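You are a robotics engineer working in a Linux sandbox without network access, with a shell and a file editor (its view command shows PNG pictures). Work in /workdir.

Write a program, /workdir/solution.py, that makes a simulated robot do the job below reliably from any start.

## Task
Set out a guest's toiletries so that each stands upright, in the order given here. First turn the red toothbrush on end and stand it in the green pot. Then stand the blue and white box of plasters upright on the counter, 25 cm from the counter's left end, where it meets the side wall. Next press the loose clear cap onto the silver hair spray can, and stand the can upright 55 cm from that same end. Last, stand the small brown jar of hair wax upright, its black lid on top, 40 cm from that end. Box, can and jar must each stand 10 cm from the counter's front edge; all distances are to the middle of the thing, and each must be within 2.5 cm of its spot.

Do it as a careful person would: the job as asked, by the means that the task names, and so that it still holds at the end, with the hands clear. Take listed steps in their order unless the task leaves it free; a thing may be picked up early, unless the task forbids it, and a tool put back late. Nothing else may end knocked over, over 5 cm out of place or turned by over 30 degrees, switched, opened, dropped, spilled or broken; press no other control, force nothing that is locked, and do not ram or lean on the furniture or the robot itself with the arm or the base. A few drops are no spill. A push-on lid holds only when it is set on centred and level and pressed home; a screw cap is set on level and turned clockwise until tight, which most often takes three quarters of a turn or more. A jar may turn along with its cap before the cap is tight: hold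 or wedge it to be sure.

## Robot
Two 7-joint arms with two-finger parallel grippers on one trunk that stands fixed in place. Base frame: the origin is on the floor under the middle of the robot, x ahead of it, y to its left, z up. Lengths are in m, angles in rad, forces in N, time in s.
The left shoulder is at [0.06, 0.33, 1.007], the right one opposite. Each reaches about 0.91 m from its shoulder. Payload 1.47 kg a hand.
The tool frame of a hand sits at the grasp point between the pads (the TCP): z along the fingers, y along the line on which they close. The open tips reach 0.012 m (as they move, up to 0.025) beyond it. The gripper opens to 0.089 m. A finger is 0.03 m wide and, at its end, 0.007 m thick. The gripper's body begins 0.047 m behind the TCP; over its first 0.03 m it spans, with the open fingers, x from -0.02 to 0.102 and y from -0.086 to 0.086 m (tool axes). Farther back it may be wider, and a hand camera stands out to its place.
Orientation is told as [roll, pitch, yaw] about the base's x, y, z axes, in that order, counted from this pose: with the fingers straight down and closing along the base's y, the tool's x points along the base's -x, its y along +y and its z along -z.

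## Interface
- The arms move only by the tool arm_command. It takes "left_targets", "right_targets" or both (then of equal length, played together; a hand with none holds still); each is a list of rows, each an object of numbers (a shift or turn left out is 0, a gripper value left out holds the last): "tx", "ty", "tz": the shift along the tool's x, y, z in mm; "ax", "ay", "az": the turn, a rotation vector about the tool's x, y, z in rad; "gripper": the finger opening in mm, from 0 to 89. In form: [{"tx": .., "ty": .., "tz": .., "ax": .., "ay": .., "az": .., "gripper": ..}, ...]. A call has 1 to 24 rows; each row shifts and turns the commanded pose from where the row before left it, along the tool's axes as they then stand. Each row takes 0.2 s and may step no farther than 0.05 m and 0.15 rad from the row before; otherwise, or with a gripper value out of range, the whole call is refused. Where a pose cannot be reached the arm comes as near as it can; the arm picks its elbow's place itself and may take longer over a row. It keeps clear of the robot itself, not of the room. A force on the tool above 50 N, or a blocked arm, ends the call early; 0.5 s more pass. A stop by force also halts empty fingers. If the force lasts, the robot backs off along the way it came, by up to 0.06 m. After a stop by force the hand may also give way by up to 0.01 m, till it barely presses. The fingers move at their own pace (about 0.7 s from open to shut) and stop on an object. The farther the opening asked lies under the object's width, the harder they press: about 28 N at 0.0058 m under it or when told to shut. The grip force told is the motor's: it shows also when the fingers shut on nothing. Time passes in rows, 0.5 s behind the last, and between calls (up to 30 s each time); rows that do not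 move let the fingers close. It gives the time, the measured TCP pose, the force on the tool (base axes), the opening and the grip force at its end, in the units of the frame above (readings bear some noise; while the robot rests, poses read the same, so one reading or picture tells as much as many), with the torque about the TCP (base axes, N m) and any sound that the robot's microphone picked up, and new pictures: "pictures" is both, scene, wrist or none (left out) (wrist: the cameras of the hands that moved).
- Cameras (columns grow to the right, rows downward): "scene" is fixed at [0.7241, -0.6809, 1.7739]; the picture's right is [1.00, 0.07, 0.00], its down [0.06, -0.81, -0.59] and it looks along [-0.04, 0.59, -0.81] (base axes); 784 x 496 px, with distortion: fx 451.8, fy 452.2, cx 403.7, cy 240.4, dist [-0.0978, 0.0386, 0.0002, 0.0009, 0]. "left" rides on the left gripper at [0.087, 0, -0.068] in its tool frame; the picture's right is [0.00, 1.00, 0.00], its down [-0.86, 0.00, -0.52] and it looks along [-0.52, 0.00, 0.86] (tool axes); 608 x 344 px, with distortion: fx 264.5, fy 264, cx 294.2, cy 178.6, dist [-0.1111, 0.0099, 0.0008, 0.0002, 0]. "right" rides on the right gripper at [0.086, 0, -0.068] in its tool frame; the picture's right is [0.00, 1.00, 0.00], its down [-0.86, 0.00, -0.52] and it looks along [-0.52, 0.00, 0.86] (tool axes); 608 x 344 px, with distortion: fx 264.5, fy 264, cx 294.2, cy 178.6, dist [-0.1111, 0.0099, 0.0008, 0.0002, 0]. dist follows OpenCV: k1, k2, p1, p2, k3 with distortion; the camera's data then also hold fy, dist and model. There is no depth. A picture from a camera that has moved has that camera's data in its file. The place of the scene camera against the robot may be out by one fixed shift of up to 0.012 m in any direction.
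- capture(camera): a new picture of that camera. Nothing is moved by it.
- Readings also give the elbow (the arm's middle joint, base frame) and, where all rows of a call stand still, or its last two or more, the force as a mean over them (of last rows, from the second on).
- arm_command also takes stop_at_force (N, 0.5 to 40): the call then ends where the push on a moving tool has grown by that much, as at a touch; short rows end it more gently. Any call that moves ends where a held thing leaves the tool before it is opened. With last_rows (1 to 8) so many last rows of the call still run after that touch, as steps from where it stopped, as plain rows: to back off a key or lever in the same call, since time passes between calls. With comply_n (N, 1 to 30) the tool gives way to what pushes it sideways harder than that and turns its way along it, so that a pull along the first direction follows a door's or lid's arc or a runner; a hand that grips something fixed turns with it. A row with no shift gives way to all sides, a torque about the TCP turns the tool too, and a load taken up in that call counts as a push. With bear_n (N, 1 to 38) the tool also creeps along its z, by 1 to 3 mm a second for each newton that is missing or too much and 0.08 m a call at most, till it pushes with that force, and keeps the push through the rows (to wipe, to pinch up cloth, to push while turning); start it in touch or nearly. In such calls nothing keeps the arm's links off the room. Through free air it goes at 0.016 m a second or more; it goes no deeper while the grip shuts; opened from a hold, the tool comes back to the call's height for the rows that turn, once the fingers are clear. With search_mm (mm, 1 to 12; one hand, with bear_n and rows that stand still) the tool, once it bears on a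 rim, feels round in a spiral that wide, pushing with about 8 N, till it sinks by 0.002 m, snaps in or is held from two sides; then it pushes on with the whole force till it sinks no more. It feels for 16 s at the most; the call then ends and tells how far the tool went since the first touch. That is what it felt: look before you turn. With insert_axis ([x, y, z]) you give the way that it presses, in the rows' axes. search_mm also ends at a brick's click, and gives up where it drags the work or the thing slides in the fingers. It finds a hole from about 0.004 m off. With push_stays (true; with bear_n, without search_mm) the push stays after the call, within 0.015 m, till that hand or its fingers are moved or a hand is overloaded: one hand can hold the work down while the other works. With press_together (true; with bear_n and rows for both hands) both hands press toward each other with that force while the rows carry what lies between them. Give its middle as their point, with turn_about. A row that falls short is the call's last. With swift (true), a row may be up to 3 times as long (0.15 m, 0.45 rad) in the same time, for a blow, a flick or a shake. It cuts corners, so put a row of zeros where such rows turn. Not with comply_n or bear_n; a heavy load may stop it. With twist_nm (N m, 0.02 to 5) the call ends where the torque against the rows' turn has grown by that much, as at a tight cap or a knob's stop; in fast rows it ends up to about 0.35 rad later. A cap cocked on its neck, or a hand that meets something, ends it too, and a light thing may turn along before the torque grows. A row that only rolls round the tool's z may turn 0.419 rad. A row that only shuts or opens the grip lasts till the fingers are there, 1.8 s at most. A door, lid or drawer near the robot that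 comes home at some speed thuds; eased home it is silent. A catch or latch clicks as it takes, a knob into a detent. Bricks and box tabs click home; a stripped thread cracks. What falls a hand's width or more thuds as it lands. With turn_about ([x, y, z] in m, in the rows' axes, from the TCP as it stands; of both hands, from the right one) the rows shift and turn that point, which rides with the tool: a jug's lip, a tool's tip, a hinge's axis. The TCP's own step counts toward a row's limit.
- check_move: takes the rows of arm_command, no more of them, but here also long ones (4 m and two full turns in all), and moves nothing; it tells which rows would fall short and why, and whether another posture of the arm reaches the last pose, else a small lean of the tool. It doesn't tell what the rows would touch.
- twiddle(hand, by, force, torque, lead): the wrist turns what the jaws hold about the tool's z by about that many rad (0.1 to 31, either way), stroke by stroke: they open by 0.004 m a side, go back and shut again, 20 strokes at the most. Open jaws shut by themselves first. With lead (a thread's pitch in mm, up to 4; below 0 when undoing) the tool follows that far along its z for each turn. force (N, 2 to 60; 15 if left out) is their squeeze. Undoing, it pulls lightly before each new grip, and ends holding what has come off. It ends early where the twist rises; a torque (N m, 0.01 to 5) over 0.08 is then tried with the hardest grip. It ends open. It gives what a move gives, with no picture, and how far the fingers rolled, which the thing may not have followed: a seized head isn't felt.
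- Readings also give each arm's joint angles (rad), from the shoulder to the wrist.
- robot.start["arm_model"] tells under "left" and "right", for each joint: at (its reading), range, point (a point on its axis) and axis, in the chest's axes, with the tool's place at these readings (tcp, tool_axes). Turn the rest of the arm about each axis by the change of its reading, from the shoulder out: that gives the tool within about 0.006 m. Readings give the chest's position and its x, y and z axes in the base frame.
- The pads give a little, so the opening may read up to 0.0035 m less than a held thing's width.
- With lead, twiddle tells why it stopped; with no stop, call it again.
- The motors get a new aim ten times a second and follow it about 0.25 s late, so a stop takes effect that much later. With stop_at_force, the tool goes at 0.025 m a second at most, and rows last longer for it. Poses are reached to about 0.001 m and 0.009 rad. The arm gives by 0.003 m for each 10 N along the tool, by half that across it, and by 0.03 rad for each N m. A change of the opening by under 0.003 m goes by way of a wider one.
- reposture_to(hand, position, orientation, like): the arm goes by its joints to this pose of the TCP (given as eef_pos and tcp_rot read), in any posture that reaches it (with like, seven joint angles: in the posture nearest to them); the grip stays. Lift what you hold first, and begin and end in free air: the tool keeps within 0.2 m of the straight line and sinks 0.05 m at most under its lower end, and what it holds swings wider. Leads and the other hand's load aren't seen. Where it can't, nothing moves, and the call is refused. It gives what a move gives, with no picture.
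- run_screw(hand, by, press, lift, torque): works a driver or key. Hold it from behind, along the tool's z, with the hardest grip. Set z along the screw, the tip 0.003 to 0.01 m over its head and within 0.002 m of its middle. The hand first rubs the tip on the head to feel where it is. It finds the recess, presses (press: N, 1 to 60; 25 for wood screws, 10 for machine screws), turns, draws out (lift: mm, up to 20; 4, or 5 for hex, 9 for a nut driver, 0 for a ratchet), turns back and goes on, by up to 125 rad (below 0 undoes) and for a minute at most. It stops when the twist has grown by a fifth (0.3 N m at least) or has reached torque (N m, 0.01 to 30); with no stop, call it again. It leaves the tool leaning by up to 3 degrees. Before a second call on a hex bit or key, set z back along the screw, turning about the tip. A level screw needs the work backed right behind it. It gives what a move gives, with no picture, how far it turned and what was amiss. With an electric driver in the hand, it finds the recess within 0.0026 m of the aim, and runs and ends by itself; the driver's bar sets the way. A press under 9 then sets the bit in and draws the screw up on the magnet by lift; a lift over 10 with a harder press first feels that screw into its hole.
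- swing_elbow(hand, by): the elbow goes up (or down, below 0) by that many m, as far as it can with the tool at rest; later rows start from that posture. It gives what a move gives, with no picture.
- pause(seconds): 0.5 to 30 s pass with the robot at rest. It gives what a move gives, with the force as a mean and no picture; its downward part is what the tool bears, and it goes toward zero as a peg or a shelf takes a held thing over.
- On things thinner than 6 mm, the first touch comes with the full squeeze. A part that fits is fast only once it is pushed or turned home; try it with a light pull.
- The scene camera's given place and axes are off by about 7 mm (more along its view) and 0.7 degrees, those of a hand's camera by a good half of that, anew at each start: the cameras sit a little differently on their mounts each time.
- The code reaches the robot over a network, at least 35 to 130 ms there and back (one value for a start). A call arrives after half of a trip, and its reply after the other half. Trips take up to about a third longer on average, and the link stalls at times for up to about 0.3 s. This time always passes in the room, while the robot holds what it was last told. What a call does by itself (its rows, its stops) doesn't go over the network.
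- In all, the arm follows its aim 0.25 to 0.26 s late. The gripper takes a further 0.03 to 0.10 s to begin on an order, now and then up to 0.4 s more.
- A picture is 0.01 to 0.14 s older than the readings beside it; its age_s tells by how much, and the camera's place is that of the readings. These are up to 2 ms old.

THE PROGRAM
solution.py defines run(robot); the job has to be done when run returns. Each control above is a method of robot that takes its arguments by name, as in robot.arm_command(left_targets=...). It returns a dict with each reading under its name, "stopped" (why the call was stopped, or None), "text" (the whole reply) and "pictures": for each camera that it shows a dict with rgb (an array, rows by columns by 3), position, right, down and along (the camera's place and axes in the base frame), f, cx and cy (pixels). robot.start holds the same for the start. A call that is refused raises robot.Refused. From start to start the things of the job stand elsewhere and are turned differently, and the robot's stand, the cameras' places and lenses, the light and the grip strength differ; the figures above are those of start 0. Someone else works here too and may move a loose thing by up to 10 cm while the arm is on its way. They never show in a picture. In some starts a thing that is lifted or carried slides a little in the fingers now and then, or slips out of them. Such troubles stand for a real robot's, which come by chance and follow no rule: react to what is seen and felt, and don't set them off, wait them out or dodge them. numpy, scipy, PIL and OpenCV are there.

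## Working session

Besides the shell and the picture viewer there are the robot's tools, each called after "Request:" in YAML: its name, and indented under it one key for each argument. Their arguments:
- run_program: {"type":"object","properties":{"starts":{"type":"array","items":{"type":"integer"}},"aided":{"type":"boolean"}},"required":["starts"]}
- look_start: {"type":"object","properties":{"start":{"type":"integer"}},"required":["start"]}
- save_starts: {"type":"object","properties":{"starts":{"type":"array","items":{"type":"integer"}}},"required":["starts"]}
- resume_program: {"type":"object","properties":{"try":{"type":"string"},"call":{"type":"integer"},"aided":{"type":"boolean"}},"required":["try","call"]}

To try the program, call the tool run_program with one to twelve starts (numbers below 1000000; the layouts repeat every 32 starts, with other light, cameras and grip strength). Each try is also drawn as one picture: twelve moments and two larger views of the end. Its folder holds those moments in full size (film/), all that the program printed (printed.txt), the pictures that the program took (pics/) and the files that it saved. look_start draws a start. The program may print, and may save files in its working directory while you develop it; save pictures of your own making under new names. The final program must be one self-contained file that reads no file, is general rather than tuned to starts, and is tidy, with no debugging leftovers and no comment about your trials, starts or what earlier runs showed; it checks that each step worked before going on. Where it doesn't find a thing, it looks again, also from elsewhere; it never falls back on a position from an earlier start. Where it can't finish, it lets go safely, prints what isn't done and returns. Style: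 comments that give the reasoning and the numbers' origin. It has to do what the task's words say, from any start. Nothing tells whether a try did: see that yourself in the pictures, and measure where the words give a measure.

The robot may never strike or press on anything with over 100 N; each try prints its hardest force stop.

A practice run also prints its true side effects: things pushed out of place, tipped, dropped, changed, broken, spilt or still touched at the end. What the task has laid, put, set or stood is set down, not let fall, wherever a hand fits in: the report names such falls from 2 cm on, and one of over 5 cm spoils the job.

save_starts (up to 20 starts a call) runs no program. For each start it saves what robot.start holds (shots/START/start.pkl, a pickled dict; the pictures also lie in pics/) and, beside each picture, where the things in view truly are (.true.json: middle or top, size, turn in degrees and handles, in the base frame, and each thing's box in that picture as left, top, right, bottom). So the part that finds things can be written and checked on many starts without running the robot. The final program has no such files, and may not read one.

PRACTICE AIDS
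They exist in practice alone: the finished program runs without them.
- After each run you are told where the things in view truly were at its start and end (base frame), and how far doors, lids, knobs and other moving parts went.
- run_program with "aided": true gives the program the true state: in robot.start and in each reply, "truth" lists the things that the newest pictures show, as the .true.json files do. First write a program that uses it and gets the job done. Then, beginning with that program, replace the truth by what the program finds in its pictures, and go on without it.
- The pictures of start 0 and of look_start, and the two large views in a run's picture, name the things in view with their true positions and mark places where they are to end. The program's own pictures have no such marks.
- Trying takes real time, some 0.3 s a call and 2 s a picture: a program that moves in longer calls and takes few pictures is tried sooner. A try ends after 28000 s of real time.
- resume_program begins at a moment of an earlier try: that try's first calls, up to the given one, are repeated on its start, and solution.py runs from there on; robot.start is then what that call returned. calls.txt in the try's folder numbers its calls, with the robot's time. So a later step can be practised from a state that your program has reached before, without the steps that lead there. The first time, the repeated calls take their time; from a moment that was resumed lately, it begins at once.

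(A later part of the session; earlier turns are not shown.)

Request:
run_program:
  starts: [3036,3037,3038,3039,3040,3041,3042,3043,3044,3045,3046,3047]

```text
start 3036: the program ran to its end; ended at 238 s after 128 calls; force stops 0; side effects: none; picture: runs/055_start3036/film.png
truly, at the start (base frame, m): toothbrush middle [0.53, -0.158, 0.824], turned 3.0 degrees; toothbrush pot top [0.665, -0.321, 0.823], turned 174.0 degrees; box of plasters middle [0.525, 0.144, 0.868], turned -40.0 degrees; short counter top [0.815, 0.17, 0.816], turned -90.0 degrees; hair spray can middle [0.5, -0.088, 0.91], turned 143.0 degrees; hair wax tin middle [0.63, 0.08, 0.85], turned -90.0 degrees; spray button middle [0.5, -0.088, 1.013], slid to -0.0 (shut 0.0, open 0.003); wax tin lid middle [0.63, 0.08, 0.88], turned -90.0 degrees; hair spray cap middle [0.63, 0.18, 0.846], turned -90.0 degrees
truly, at the end (base frame, m): toothbrush middle [0.685, -0.335, 0.917], turned -25.0 degrees; toothbrush pot top [0.664, -0.321, 0.822], turned 174.0 degrees; box of plasters middle [0.532, 0.233, 0.868], turned 90.0 degrees; short counter top [0.815, 0.17, 0.816], turned -90.0 degrees; hair spray can middle [0.529, -0.069, 0.91], turned 128.0 degrees; hair wax tin middle [0.531, 0.08, 0.85], turned -90.0 degrees; spray button middle [0.529, -0.069, 1.013], slid to -0.0 (shut 0.0, open 0.003); hair spray cap middle [0.529, -0.069, 0.997], turned -180.0 degrees; wax tin lid middle [0.531, 0.08, 0.88], turned -90.0 degrees; nail brush middle [0.78, 0.08, 0.833], turned -5.0 degrees; sponge middle [0.78, -0.03, 0.832]
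truly, parts that move: spray button slides from 0 (shut) to 3 (open) mm: -0 at the start, -0 to -0 on the way, -0 at the end; top towel drawer slides from 0 (shut) to 400 (open) mm: 0 at the start, 0 to 0 on the way, 0 at the end; left cupboard door turns from 0 (shut) to 95 (open) degrees: 0 at the start, 0 to 0 on the way, 0 at the end; soap pump slides from 0 (shut) to 15 (open) mm: -0 at the start, -0 to -0 on the way, -0 at the end; drain stopper slides from 0 (shut) to 11 (open) mm: -0 at the start, -0 to -0 on the way, -0 at the end; second towel drawer slides from 0 (shut) to 400 (open) mm: 0 at the start, 0 to 0 on the way, 0 at the end
Done: the toothbrush stands in the pot, and box, capped can and jar stand on their spots.

start 3037: the program ran to its end; ended at 236 s after 124 calls; force stops 0; side effects: none; picture: runs/055_start3037/film.png
truly, at the start (base frame, m): toothbrush middle [0.497, -0.31, 0.824], turned 165.0 degrees; toothbrush pot top [0.597, -0.094, 0.822], turned 39.0 degrees; box of plasters middle [0.559, 0.492, 0.868], turned -40.0 degrees; short counter top [0.765, 0.22, 0.816], turned -90.0 degrees; hair spray can middle [0.565, 0.056, 0.91], turned 153.0 degrees; hair wax tin middle [0.58, 0.13, 0.85], turned -90.0 degrees; spray button middle [0.565, 0.056, 1.013], slid to -0.0 (shut 0.0, open 0.003); toothbrush pot middle [0.597, -0.094, 0.866], turned 39.0 degrees; wax tin lid middle [0.58, 0.13, 0.88], turned -90.0 degrees
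truly, at the end (base frame, m): toothbrush middle [0.588, -0.07, 0.916], turned 111.0 degrees; toothbrush pot top [0.597, -0.094, 0.822], turned 39.0 degrees; box of plasters middle [0.482, 0.285, 0.868], turned -90.0 degrees; short counter top [0.765, 0.22, 0.816], turned -90.0 degrees; hair spray can middle [0.482, -0.017, 0.91], turned 154.0 degrees; hair wax tin middle [0.482, 0.133, 0.85], turned -90.0 degrees; spray button middle [0.482, -0.017, 1.013], slid to -0.0 (shut 0.0, open 0.003); hair spray cap middle [0.482, -0.017, 0.997], turned -163.0 degrees; wax tin lid middle [0.482, 0.133, 0.88], turned -90.0 degrees; toothbrush pot middle [0.597, -0.094, 0.866], turned 39.0 degrees; nail brush middle [0.73, 0.13, 0.833], turned -5.0 degrees; sponge middle [0.73, 0.02, 0.832]
truly, parts that move: spray button slides from 0 (shut) to 3 (open) mm: -0 at the start, -0 to -0 on the way, -0 at the end; left cupboard door turns from 0 (shut) to 95 (open) degrees: 0 at the start, 0 to 0 on the way, 0 at the end; soap pump slides from 0 (shut) to 15 (open) mm: -0 at the start, -0 to -0 on the way, -0 at the end; top towel drawer slides from 0 (shut) to 400 (open) mm: 0 at the start, 0 to 0 on the way, 0 at the end; second towel drawer slides from 0 (shut) to 400 (open) mm: 0 at the start, 0 to 0 on the way, 0 at the end
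Done: the toothbrush stands in the pot, and box, capped can and jar stand on their spots.

start 3038: the program ran to its end; ended at 242 s after 131 calls; force stops 0; side effects: none; picture: runs/055_start3038/film.png
truly, at the start (base frame, m): toothbrush middle [0.444, -0.19, 0.824], turned -94.0 degrees; toothbrush pot top [0.447, -0.392, 0.822], turned -121.0 degrees; box of plasters middle [0.492, 0.326, 0.868], turned -40.0 degrees; short counter top [0.715, 0.22, 0.816], turned -90.0 degrees; hair spray can middle [0.503, -0.062, 0.91], turned 87.0 degrees; hair wax tin middle [0.53, 0.13, 0.85], turned -90.0 degrees; spray button middle [0.503, -0.062, 1.013], slid to -0.0 (shut 0.0, open 0.003); wax tin lid middle [0.53, 0.13, 0.88], turned -90.0 degrees; toothbrush pot middle [0.447, -0.392, 0.866], turned -121.0 degrees; hair spray cap middle [0.53, 0.23, 0.846], turned -90.0 degrees
truly, at the end (base frame, m): toothbrush middle [0.455, -0.417, 0.917], turned -72.0 degrees; toothbrush pot top [0.447, -0.392, 0.822], turned -121.0 degrees; box of plasters middle [0.429, 0.29, 0.868], turned -90.0 degrees; short counter top [0.715, 0.22, 0.816], turned -90.0 degrees; hair spray can middle [0.426, -0.018, 0.91], turned 87.0 degrees; hair wax tin middle [0.428, 0.132, 0.85], turned -90.0 degrees; spray button middle [0.426, -0.018, 1.013], slid to -0.0 (shut 0.0, open 0.003); hair spray cap middle [0.426, -0.018, 0.997], turned -180.0 degrees; wax tin lid middle [0.428, 0.132, 0.88], turned -90.0 degrees; toothbrush pot middle [0.447, -0.392, 0.866], turned -121.0 degrees; nail brush middle [0.68, 0.13, 0.833], turned -5.0 degrees; sponge middle [0.68, 0.02, 0.832]
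truly, parts that move: spray button slides from 0 (shut) to 3 (open) mm: -0 at the start, -0 to -0 on the way, -0 at the end; left cupboard door turns from 0 (shut) to 95 (open) degrees: 0 at the start, 0 to 0 on the way, 0 at the end; top towel drawer slides from 0 (shut) to 400 (open) mm: 0 at the start, 0 to 0 on the way, 0 at the end; second towel drawer slides from 0 (shut) to 400 (open) mm: 0 at the start, 0 to 0 on the way, 0 at the end; soap pump slides from 0 (shut) to 15 (open) mm: -0 at the start, -0 to -0 on the way, -0 at the end
Done: the toothbrush stands in the pot, and box, capped can and jar stand on their spots.

start 3039: the program ran to its end; ended at 219 s after 124 calls; force stops 0; side effects: none; picture: runs/055_start3039/film.png
truly, at the start (base frame, m): toothbrush middle [0.401, -0.127, 0.824], turned 95.0 degrees; toothbrush pot top [0.541, -0.156, 0.822], turned -124.0 degrees; box of plasters middle [0.582, 0.486, 0.868], turned -40.0 degrees; short counter top [0.765, 0.27, 0.816], turned -90.0 degrees; hair spray can middle [0.535, 0.011, 0.91], turned -137.0 degrees; hair wax tin middle [0.58, 0.18, 0.85], turned -90.0 degrees; spray button middle [0.535, 0.011, 1.013], slid to -0.0 (shut 0.0, open 0.003); wax tin lid middle [0.58, 0.18, 0.88], turned -90.0 degrees; hair spray cap middle [0.58, 0.28, 0.846], turned -90.0 degrees
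truly, at the end (base frame, m): toothbrush middle [0.524, -0.185, 0.916], turned -121.0 degrees; toothbrush pot top [0.541, -0.156, 0.822], turned -124.0 degrees; box of plasters middle [0.481, 0.332, 0.868], turned -90.0 degrees; short counter top [0.765, 0.27, 0.816], turned -90.0 degrees; hair spray can middle [0.481, 0.033, 0.91], turned -137.0 degrees; hair wax tin middle [0.482, 0.182, 0.85], turned -90.0 degrees; spray button middle [0.481, 0.033, 1.013], slid to -0.0 (shut 0.0, open 0.003); hair spray cap middle [0.481, 0.033, 0.997], turned -180.0 degrees; wax tin lid middle [0.482, 0.182, 0.88], turned -90.0 degrees; nail brush middle [0.73, 0.18, 0.833], turned -5.0 degrees; sponge middle [0.73, 0.07, 0.832]
truly, parts that move: spray button slides from 0 (shut) to 3 (open) mm: -0 at the start, -0 to -0 on the way, -0 at the end; left cupboard door turns from 0 (shut) to 95 (open) degrees: 0 at the start, 0 to 0 on the way, 0 at the end; top towel drawer slides from 0 (shut) to 400 (open) mm: 0 at the start, 0 to 0 on the way, 0 at the end; second towel drawer slides from 0 (shut) to 400 (open) mm: 0 at the start, 0 to 0 on the way, 0 at the end
Done: the toothbrush stands in the pot, and box, capped can and jar stand on their spots.

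start 3040: the program ran to its end; ended at 272 s after 135 calls; force stops 0; side effects: none; picture: runs/055_start3040/film.png
truly, at the start (base frame, m): toothbrush middle [0.555, -0.188, 0.824], turned -165.0 degrees; toothbrush pot top [0.521, -0.435, 0.822], turned 84.0 degrees; box of plasters middle [0.568, 0.338, 0.868], turned -40.0 degrees; short counter top [0.815, 0.17, 0.816], turned -90.0 degrees; hair spray can middle [0.645, -0.111, 0.91], turned -167.0 degrees; hair wax tin middle [0.63, 0.08, 0.85], turned -90.0 degrees; spray button middle [0.645, -0.111, 1.013], slid to -0.0 (shut 0.0, open 0.003); wax tin lid middle [0.63, 0.08, 0.88], turned -90.0 degrees; hair spray cap middle [0.63, 0.18, 0.846], turned -90.0 degrees; toothbrush pot middle [0.521, -0.435, 0.866], turned 84.0 degrees
truly, at the end (base frame, m): toothbrush middle [0.544, -0.447, 0.917], turned -26.0 degrees; toothbrush pot top [0.521, -0.435, 0.822], turned 84.0 degrees; box of plasters middle [0.534, 0.232, 0.868], turned -90.0 degrees; short counter top [0.815, 0.17, 0.816], turned -90.0 degrees; hair spray can middle [0.534, -0.067, 0.91], turned -166.0 degrees; hair wax tin middle [0.533, 0.082, 0.85], turned -75.0 degrees; spray button middle [0.534, -0.067, 1.013], slid to -0.0 (shut 0.0, open 0.003); hair spray cap middle [0.534, -0.067, 0.997], turned -74.0 degrees; wax tin lid middle [0.533, 0.082, 0.88], turned -75.0 degrees; toothbrush pot middle [0.521, -0.435, 0.866], turned 84.0 degrees; nail brush middle [0.78, 0.08, 0.833], turned -5.0 degrees; sponge middle [0.78, -0.03, 0.832]
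truly, parts that move: spray button slides from 0 (shut) to 3 (open) mm: -0 at the start, -0 to -0 on the way, -0 at the end; left cupboard door turns from 0 (shut) to 95 (open) degrees: 0 at the start, 0 to 0 on the way, 0 at the end; top towel drawer slides from 0 (shut) to 400 (open) mm: 0 at the start, 0 to 0 on the way, 0 at the end; second towel drawer slides from 0 (shut) to 400 (open) mm: 0 at the start, 0 to 0 on the way, 0 at the end; soap pump slides from 0 (shut) to 15 (open) mm: -0 at the start, -0 to -0 on the way, -0 at the end
Starting anew, as the brush has moved.
Done: the toothbrush stands in the pot, and box, capped can and jar stand on their spots.

start 3041: the program ran to its end; ended at 245 s after 128 calls; force stops 0; side effects: none; picture: runs/055_start3041/film.png
truly, at the start (base frame, m): toothbrush middle [0.47, -0.477, 0.824], turned 96.0 degrees; toothbrush pot top [0.525, -0.303, 0.822], turned 18.0 degrees; box of plasters middle [0.409, 0.427, 0.868], turned -40.0 degrees; short counter top [0.765, 0.17, 0.816], turned -90.0 degrees; hair spray can middle [0.552, -0.012, 0.91], turned -64.0 degrees; hair wax tin middle [0.58, 0.08, 0.85], turned -90.0 degrees; spray button middle [0.552, -0.012, 1.013], slid to -0.0 (shut 0.0, open 0.003); toothbrush pot middle [0.525, -0.303, 0.866], turned 18.0 degrees; wax tin lid middle [0.58, 0.08, 0.88], turned -90.0 degrees; hair spray cap middle [0.58, 0.18, 0.846], turned -90.0 degrees
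truly, at the end (base frame, m): toothbrush middle [0.51, -0.333, 0.913], turned -133.0 degrees; toothbrush pot top [0.525, -0.303, 0.822], turned 18.0 degrees; box of plasters middle [0.481, 0.224, 0.868], turned -135.0 degrees; short counter top [0.765, 0.17, 0.816], turned -90.0 degrees; hair spray can middle [0.479, -0.076, 0.91], turned -64.0 degrees; hair wax tin middle [0.481, 0.075, 0.85], turned -89.0 degrees; spray button middle [0.479, -0.076, 1.013], slid to -0.0 (shut 0.0, open 0.003); hair spray cap middle [0.479, -0.076, 0.997], turned 165.0 degrees; wax tin lid middle [0.481, 0.075, 0.88], turned -89.0 degrees; toothbrush pot middle [0.525, -0.303, 0.866], turned 18.0 degrees; nail brush middle [0.73, 0.08, 0.833], turned -5.0 degrees; sponge middle [0.73, -0.03, 0.832]
truly, parts that move: spray button slides from 0 (shut) to 3 (open) mm: -0 at the start, -0 to -0 on the way, -0 at the end; left cupboard door turns from 0 (shut) to 95 (open) degrees: 0 at the start, 0 to 0 on the way, 0 at the end; top towel drawer slides from 0 (shut) to 400 (open) mm: 0 at the start, 0 to 0 on the way, 0 at the end; second towel drawer slides from 0 (shut) to 400 (open) mm: 0 at the start, 0 to 0 on the way, 0 at the end
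Done: the toothbrush stands in the pot, and box, capped can and jar stand on their spots.

start 3042: the program ran to its end; ended at 239 s after 129 calls; force stops 0; side effects: none; picture: runs/055_start3042/film.png
truly, at the start (base frame, m): toothbrush middle [0.51, -0.4, 0.824], turned -159.0 degrees; toothbrush pot top [0.508, -0.21, 0.822], turned 59.0 degrees; box of plasters middle [0.524, 0.403, 0.868], turned -40.0 degrees; short counter top [0.765, 0.22, 0.816], turned -90.0 degrees; hair spray can middle [0.396, 0.011, 0.91], turned 91.0 degrees; hair wax tin middle [0.58, 0.13, 0.85], turned -90.0 degrees; spray button middle [0.396, 0.011, 1.013], slid to -0.0 (shut 0.0, open 0.003); toothbrush pot middle [0.508, -0.21, 0.866], turned 59.0 degrees; wax tin lid middle [0.58, 0.13, 0.88], turned -90.0 degrees; hair spray cap middle [0.58, 0.23, 0.846], turned -90.0 degrees
truly, at the end (base frame, m): toothbrush middle [0.517, -0.186, 0.916], turned 76.0 degrees; toothbrush pot top [0.508, -0.21, 0.822], turned 59.0 degrees; box of plasters middle [0.481, 0.283, 0.868], turned -90.0 degrees; short counter top [0.765, 0.22, 0.816], turned -90.0 degrees; hair spray can middle [0.484, -0.015, 0.91], turned 91.0 degrees; hair wax tin middle [0.474, 0.142, 0.85], turned -87.0 degrees; spray button middle [0.484, -0.015, 1.013], slid to -0.0 (shut 0.0, open 0.003); hair spray cap middle [0.484, -0.015, 0.997], turned 16.0 degrees; wax tin lid middle [0.474, 0.142, 0.88], turned -87.0 degrees; nail brush middle [0.73, 0.13, 0.833], turned -5.0 degrees; sponge middle [0.73, 0.02, 0.832]; toothbrush pot middle [0.508, -0.21, 0.866], turned 59.0 degrees
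truly, parts that move: spray button slides from 0 (shut) to 3 (open) mm: -0 at the start, -0 to -0 on the way, -0 at the end; left cupboard door turns from 0 (shut) to 95 (open) degrees: 0 at the start, 0 to 0 on the way, 0 at the end; top towel drawer slides from 0 (shut) to 400 (open) mm: 0 at the start, 0 to 0 on the way, 0 at the end; second towel drawer slides from 0 (shut) to 400 (open) mm: 0 at the start, 0 to 0 on the way, 0 at the end
Done: the toothbrush stands in the pot, and box, capped can and jar stand on their spots.

start 3043: the program ran to its end; ended at 240 s after 129 calls; force stops 0; side effects: none; picture: runs/055_start3043/film.png
truly, at the start (base frame, m): toothbrush middle [0.521, -0.362, 0.824], turned -90.0 degrees; toothbrush pot top [0.432, -0.2, 0.822], turned 109.0 degrees; box of plasters middle [0.561, 0.476, 0.868], turned -40.0 degrees; short counter top [0.765, 0.22, 0.816], turned -90.0 degrees; hair spray can middle [0.503, 0.109, 0.91], turned 73.0 degrees; hair wax tin middle [0.58, 0.13, 0.85], turned -90.0 degrees; spray button middle [0.503, 0.109, 1.013], slid to -0.0 (shut 0.0, open 0.003); toothbrush pot middle [0.432, -0.2, 0.866], turned 109.0 degrees; wax tin lid middle [0.58, 0.13, 0.88], turned -90.0 degrees
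truly, at the end (base frame, m): toothbrush middle [0.442, -0.224, 0.917], turned -50.0 degrees; box of plasters middle [0.479, 0.279, 0.868], turned 89.0 degrees; short counter top [0.765, 0.22, 0.816], turned -90.0 degrees; hair spray can middle [0.478, -0.017, 0.91], turned 73.0 degrees; hair wax tin middle [0.478, 0.131, 0.85], turned -75.0 degrees; spray button middle [0.478, -0.017, 1.013], slid to -0.0 (shut 0.0, open 0.003); hair spray cap middle [0.478, -0.017, 0.997], turned -90.0 degrees; wax tin lid middle [0.478, 0.131, 0.88], turned -75.0 degrees; nail brush middle [0.73, 0.13, 0.833], turned -5.0 degrees; toothbrush pot middle [0.432, -0.2, 0.866], turned 109.0 degrees; sponge middle [0.73, 0.02, 0.832]
truly, parts that move: spray button slides from 0 (shut) to 3 (open) mm: -0 at the start, -0 to -0 on the way, -0 at the end; drain stopper slides from 0 (shut) to 11 (open) mm: -0 at the start, -0 to -0 on the way, -0 at the end; left cupboard door turns from 0 (shut) to 95 (open) degrees: 0 at the start, 0 to 0 on the way, 0 at the end; top towel drawer slides from 0 (shut) to 400 (open) mm: 0 at the start, 0 to 0 on the way, 0 at the end; second towel drawer slides from 0 (shut) to 400 (open) mm: 0 at the start, 0 to 0 on the way, 0 at the end
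Done: the toothbrush stands in the pot, and box, capped can and jar stand on their spots.

start 3044: the program ran to its end; ended at 234 s after 127 calls; force stops 0; side effects: none; picture: runs/055_start3044/film.png
truly, at the start (base frame, m): toothbrush middle [0.574, -0.319, 0.824], turned 39.0 degrees; toothbrush pot top [0.535, -0.159, 0.822], turned 32.0 degrees; box of plasters middle [0.411, 0.365, 0.868], turned -40.0 degrees; short counter top [0.765, 0.27, 0.816], turned -90.0 degrees; hair spray can middle [0.493, 0.071, 0.91], turned -133.0 degrees; hair wax tin middle [0.58, 0.18, 0.85], turned -90.0 degrees; spray button middle [0.493, 0.071, 1.013], slid to -0.0 (shut 0.0, open 0.003); toothbrush pot middle [0.535, -0.159, 0.866], turned 32.0 degrees; wax tin lid middle [0.58, 0.18, 0.88], turned -90.0 degrees
truly, at the end (base frame, m): toothbrush middle [0.544, -0.192, 0.916], turned -78.0 degrees; toothbrush pot top [0.535, -0.159, 0.822], turned 32.0 degrees; box of plasters middle [0.483, 0.334, 0.868], turned -90.0 degrees; short counter top [0.765, 0.27, 0.816], turned -90.0 degrees; hair spray can middle [0.482, 0.031, 0.91], turned 2.0 degrees; hair wax tin middle [0.48, 0.182, 0.85], turned -90.0 degrees; spray button middle [0.482, 0.031, 1.013], slid to -0.0 (shut 0.0, open 0.003); hair spray cap middle [0.482, 0.031, 0.997], turned 150.0 degrees; wax tin lid middle [0.48, 0.182, 0.88], turned -90.0 degrees; nail brush middle [0.73, 0.18, 0.833], turned -5.0 degrees; sponge middle [0.73, 0.07, 0.832]
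truly, parts that move: spray button slides from 0 (shut) to 3 (open) mm: -0 at the start, -0 to -0 on the way, -0 at the end; soap pump slides from 0 (shut) to 15 (open) mm: -0 at the start, -0 to -0 on the way, -0 at the end; drain stopper slides from 0 (shut) to 11 (open) mm: -0 at the start, -0 to -0 on the way, -0 at the end; top towel drawer slides from 0 (shut) to 400 (open) mm: 0 at the start, 0 to 0 on the way, 0 at the end; second towel drawer slides from 0 (shut) to 400 (open) mm: 0 at the start, 0 to 0 on the way, 0 at the end
Done: the toothbrush stands in the pot, and box, capped can and jar stand on their spots.

start 3045: the program ran to its end; ended at 246 s after 133 calls; force stops 0; side effects: none; picture: runs/055_start3045/film.png
truly, at the start (base frame, m): toothbrush middle [0.473, -0.275, 0.824], turned 163.0 degrees; toothbrush pot top [0.44, -0.084, 0.822], turned -156.0 degrees; box of plasters middle [0.528, 0.422, 0.868], turned -40.0 degrees; short counter top [0.765, 0.27, 0.816], turned -90.0 degrees; hair spray can middle [0.426, 0.073, 0.91], turned -43.0 degrees; hair wax tin middle [0.58, 0.18, 0.85], turned -90.0 degrees; spray button middle [0.426, 0.073, 1.013], slid to -0.0 (shut 0.0, open 0.003); toothbrush pot middle [0.44, -0.084, 0.866], turned -156.0 degrees; wax tin lid middle [0.58, 0.18, 0.88], turned -90.0 degrees; hair spray cap middle [0.58, 0.28, 0.846], turned -90.0 degrees
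truly, at the end (base frame, m): toothbrush middle [0.432, -0.06, 0.916], turned 104.0 degrees; toothbrush pot top [0.44, -0.084, 0.822], turned -156.0 degrees; box of plasters middle [0.479, 0.333, 0.868], turned -90.0 degrees; short counter top [0.765, 0.27, 0.816], turned -90.0 degrees; hair spray can middle [0.479, 0.03, 0.91], turned -43.0 degrees; hair wax tin middle [0.485, 0.168, 0.85], turned -90.0 degrees; spray button middle [0.479, 0.03, 1.013], slid to -0.0 (shut 0.0, open 0.003); hair spray cap middle [0.479, 0.03, 0.997], turned -177.0 degrees; wax tin lid middle [0.485, 0.168, 0.88], turned -90.0 degrees; toothbrush pot middle [0.44, -0.084, 0.866], turned -156.0 degrees; nail brush middle [0.73, 0.18, 0.833], turned -5.0 degrees; sponge middle [0.73, 0.07, 0.832]
truly, parts that move: spray button slides from 0 (shut) to 3 (open) mm: -0 at the start, -0 to -0 on the way, -0 at the end; left cupboard door turns from 0 (shut) to 95 (open) degrees: 0 at the start, 0 to 0 on the way, 0 at the end; top towel drawer slides from 0 (shut) to 400 (open) mm: 0 at the start, 0 to 0 on the way, 0 at the end; second towel drawer slides from 0 (shut) to 400 (open) mm: 0 at the start, 0 to 0 on the way, 0 at the end
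Done: the toothbrush stands in the pot, and box, capped can and jar stand on their spots.

start 3046: the program ran to its end; ended at 219 s after 125 calls; force stops 0; side effects: none; picture: runs/055_start3046/film.png
truly, at the start (base frame, m): toothbrush middle [0.386, -0.061, 0.824], turned 63.0 degrees; toothbrush pot top [0.525, -0.042, 0.822], turned 68.0 degrees; box of plasters middle [0.475, 0.381, 0.868], turned -40.0 degrees; short counter top [0.715, 0.27, 0.816], turned -90.0 degrees; hair spray can middle [0.537, 0.052, 0.91], turned 179.0 degrees; hair wax tin middle [0.53, 0.18, 0.85], turned -90.0 degrees; spray button middle [0.537, 0.052, 1.013], slid to -0.0 (shut 0.0, open 0.003); wax tin lid middle [0.53, 0.18, 0.88], turned -90.0 degrees; toothbrush pot middle [0.525, -0.042, 0.866], turned 68.0 degrees; hair spray cap middle [0.53, 0.28, 0.846], turned -90.0 degrees
truly, at the end (base frame, m): toothbrush middle [0.534, -0.074, 0.916], turned -74.0 degrees; toothbrush pot top [0.525, -0.042, 0.822], turned 68.0 degrees; box of plasters middle [0.435, 0.329, 0.868], turned -90.0 degrees; short counter top [0.715, 0.27, 0.816], turned -90.0 degrees; hair spray can middle [0.431, 0.027, 0.91], turned -166.0 degrees; hair wax tin middle [0.432, 0.177, 0.85], turned -75.0 degrees; spray button middle [0.431, 0.027, 1.013], slid to -0.0 (shut 0.0, open 0.003); hair spray cap middle [0.431, 0.027, 0.997], turned -120.0 degrees; wax tin lid middle [0.432, 0.177, 0.88], turned -75.0 degrees; toothbrush pot middle [0.525, -0.042, 0.866], turned 68.0 degrees; nail brush middle [0.68, 0.18, 0.833], turned -5.0 degrees; sponge middle [0.68, 0.07, 0.832]
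truly, parts that move: spray button slides from 0 (shut) to 3 (open) mm: -0 at the start, -0 to -0 on the way, -0 at the end; top towel drawer slides from 0 (shut) to 400 (open) mm: 0 at the start, 0 to 0 on the way, 0 at the end; left cupboard door turns from 0 (shut) to 95 (open) degrees: 0 at the start, 0 to 0 on the way, 0 at the end; soap pump slides from 0 (shut) to 15 (open) mm: -0 at the start, -0 to -0 on the way, -0 at the end; second towel drawer slides from 0 (shut) to 400 (open) mm: 0 at the start, 0 to 0 on the way, 0 at the end
Done: the toothbrush stands in the pot, and box, capped can and jar stand on their spots.

start 3047: the program ran to its end; ended at 243 s after 128 calls; force stops 0; side effects: none; picture: runs/055_start3047/film.png
truly, at the start (base frame, m): toothbrush middle [0.518, -0.35, 0.824], turned -113.0 degrees; toothbrush pot top [0.647, -0.33, 0.822], turned -77.0 degrees; box of plasters middle [0.568, 0.36, 0.868], turned -40.0 degrees; short counter top [0.815, 0.17, 0.816], turned -90.0 degrees; hair spray can middle [0.464, -0.047, 0.91], turned 118.0 degrees; hair wax tin middle [0.63, 0.08, 0.85], turned -90.0 degrees; spray button middle [0.464, -0.047, 1.013], slid to -0.0 (shut 0.0, open 0.003); wax tin lid middle [0.63, 0.08, 0.88], turned -90.0 degrees; hair spray cap middle [0.63, 0.18, 0.846], turned -90.0 degrees
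truly, at the end (base frame, m): toothbrush middle [0.669, -0.343, 0.917], turned -31.0 degrees; toothbrush pot top [0.647, -0.33, 0.822], turned -77.0 degrees; box of plasters middle [0.532, 0.23, 0.868], turned -90.0 degrees; short counter top [0.815, 0.17, 0.816], turned -90.0 degrees; hair spray can middle [0.529, -0.069, 0.91], turned 118.0 degrees; hair wax tin middle [0.531, 0.081, 0.85], turned -90.0 degrees; spray button middle [0.529, -0.069, 1.013], slid to -0.0 (shut 0.0, open 0.003); hair spray cap middle [0.529, -0.069, 0.997], turned -179.0 degrees; wax tin lid middle [0.531, 0.081, 0.88], turned -90.0 degrees; nail brush middle [0.78, 0.08, 0.833], turned -5.0 degrees; sponge middle [0.78, -0.03, 0.832]
truly, parts that move: spray button slides from 0 (shut) to 3 (open) mm: -0 at the start, -0 to -0 on the way, -0 at the end; left cupboard door turns from 0 (shut) to 95 (open) degrees: 0 at the start, 0 to 0 on the way, 0 at the end; soap pump slides from 0 (shut) to 15 (open) mm: -0 at the start, -0 to -0 on the way, -0 at the end; drain stopper slides from 0 (shut) to 11 (open) mm: -0 at the start, -0 to -0 on the way, -0 at the end; top towel drawer slides from 0 (shut) to 400 (open) mm: 0 at the start, 0 to 0 on the way, 0 at the end; second towel drawer slides from 0 (shut) to 400 (open) mm: 0 at the start, 0 to 0 on the way, 0 at the end
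Done: the toothbrush stands in the pot, and box, capped can and jar stand on their spots.
```

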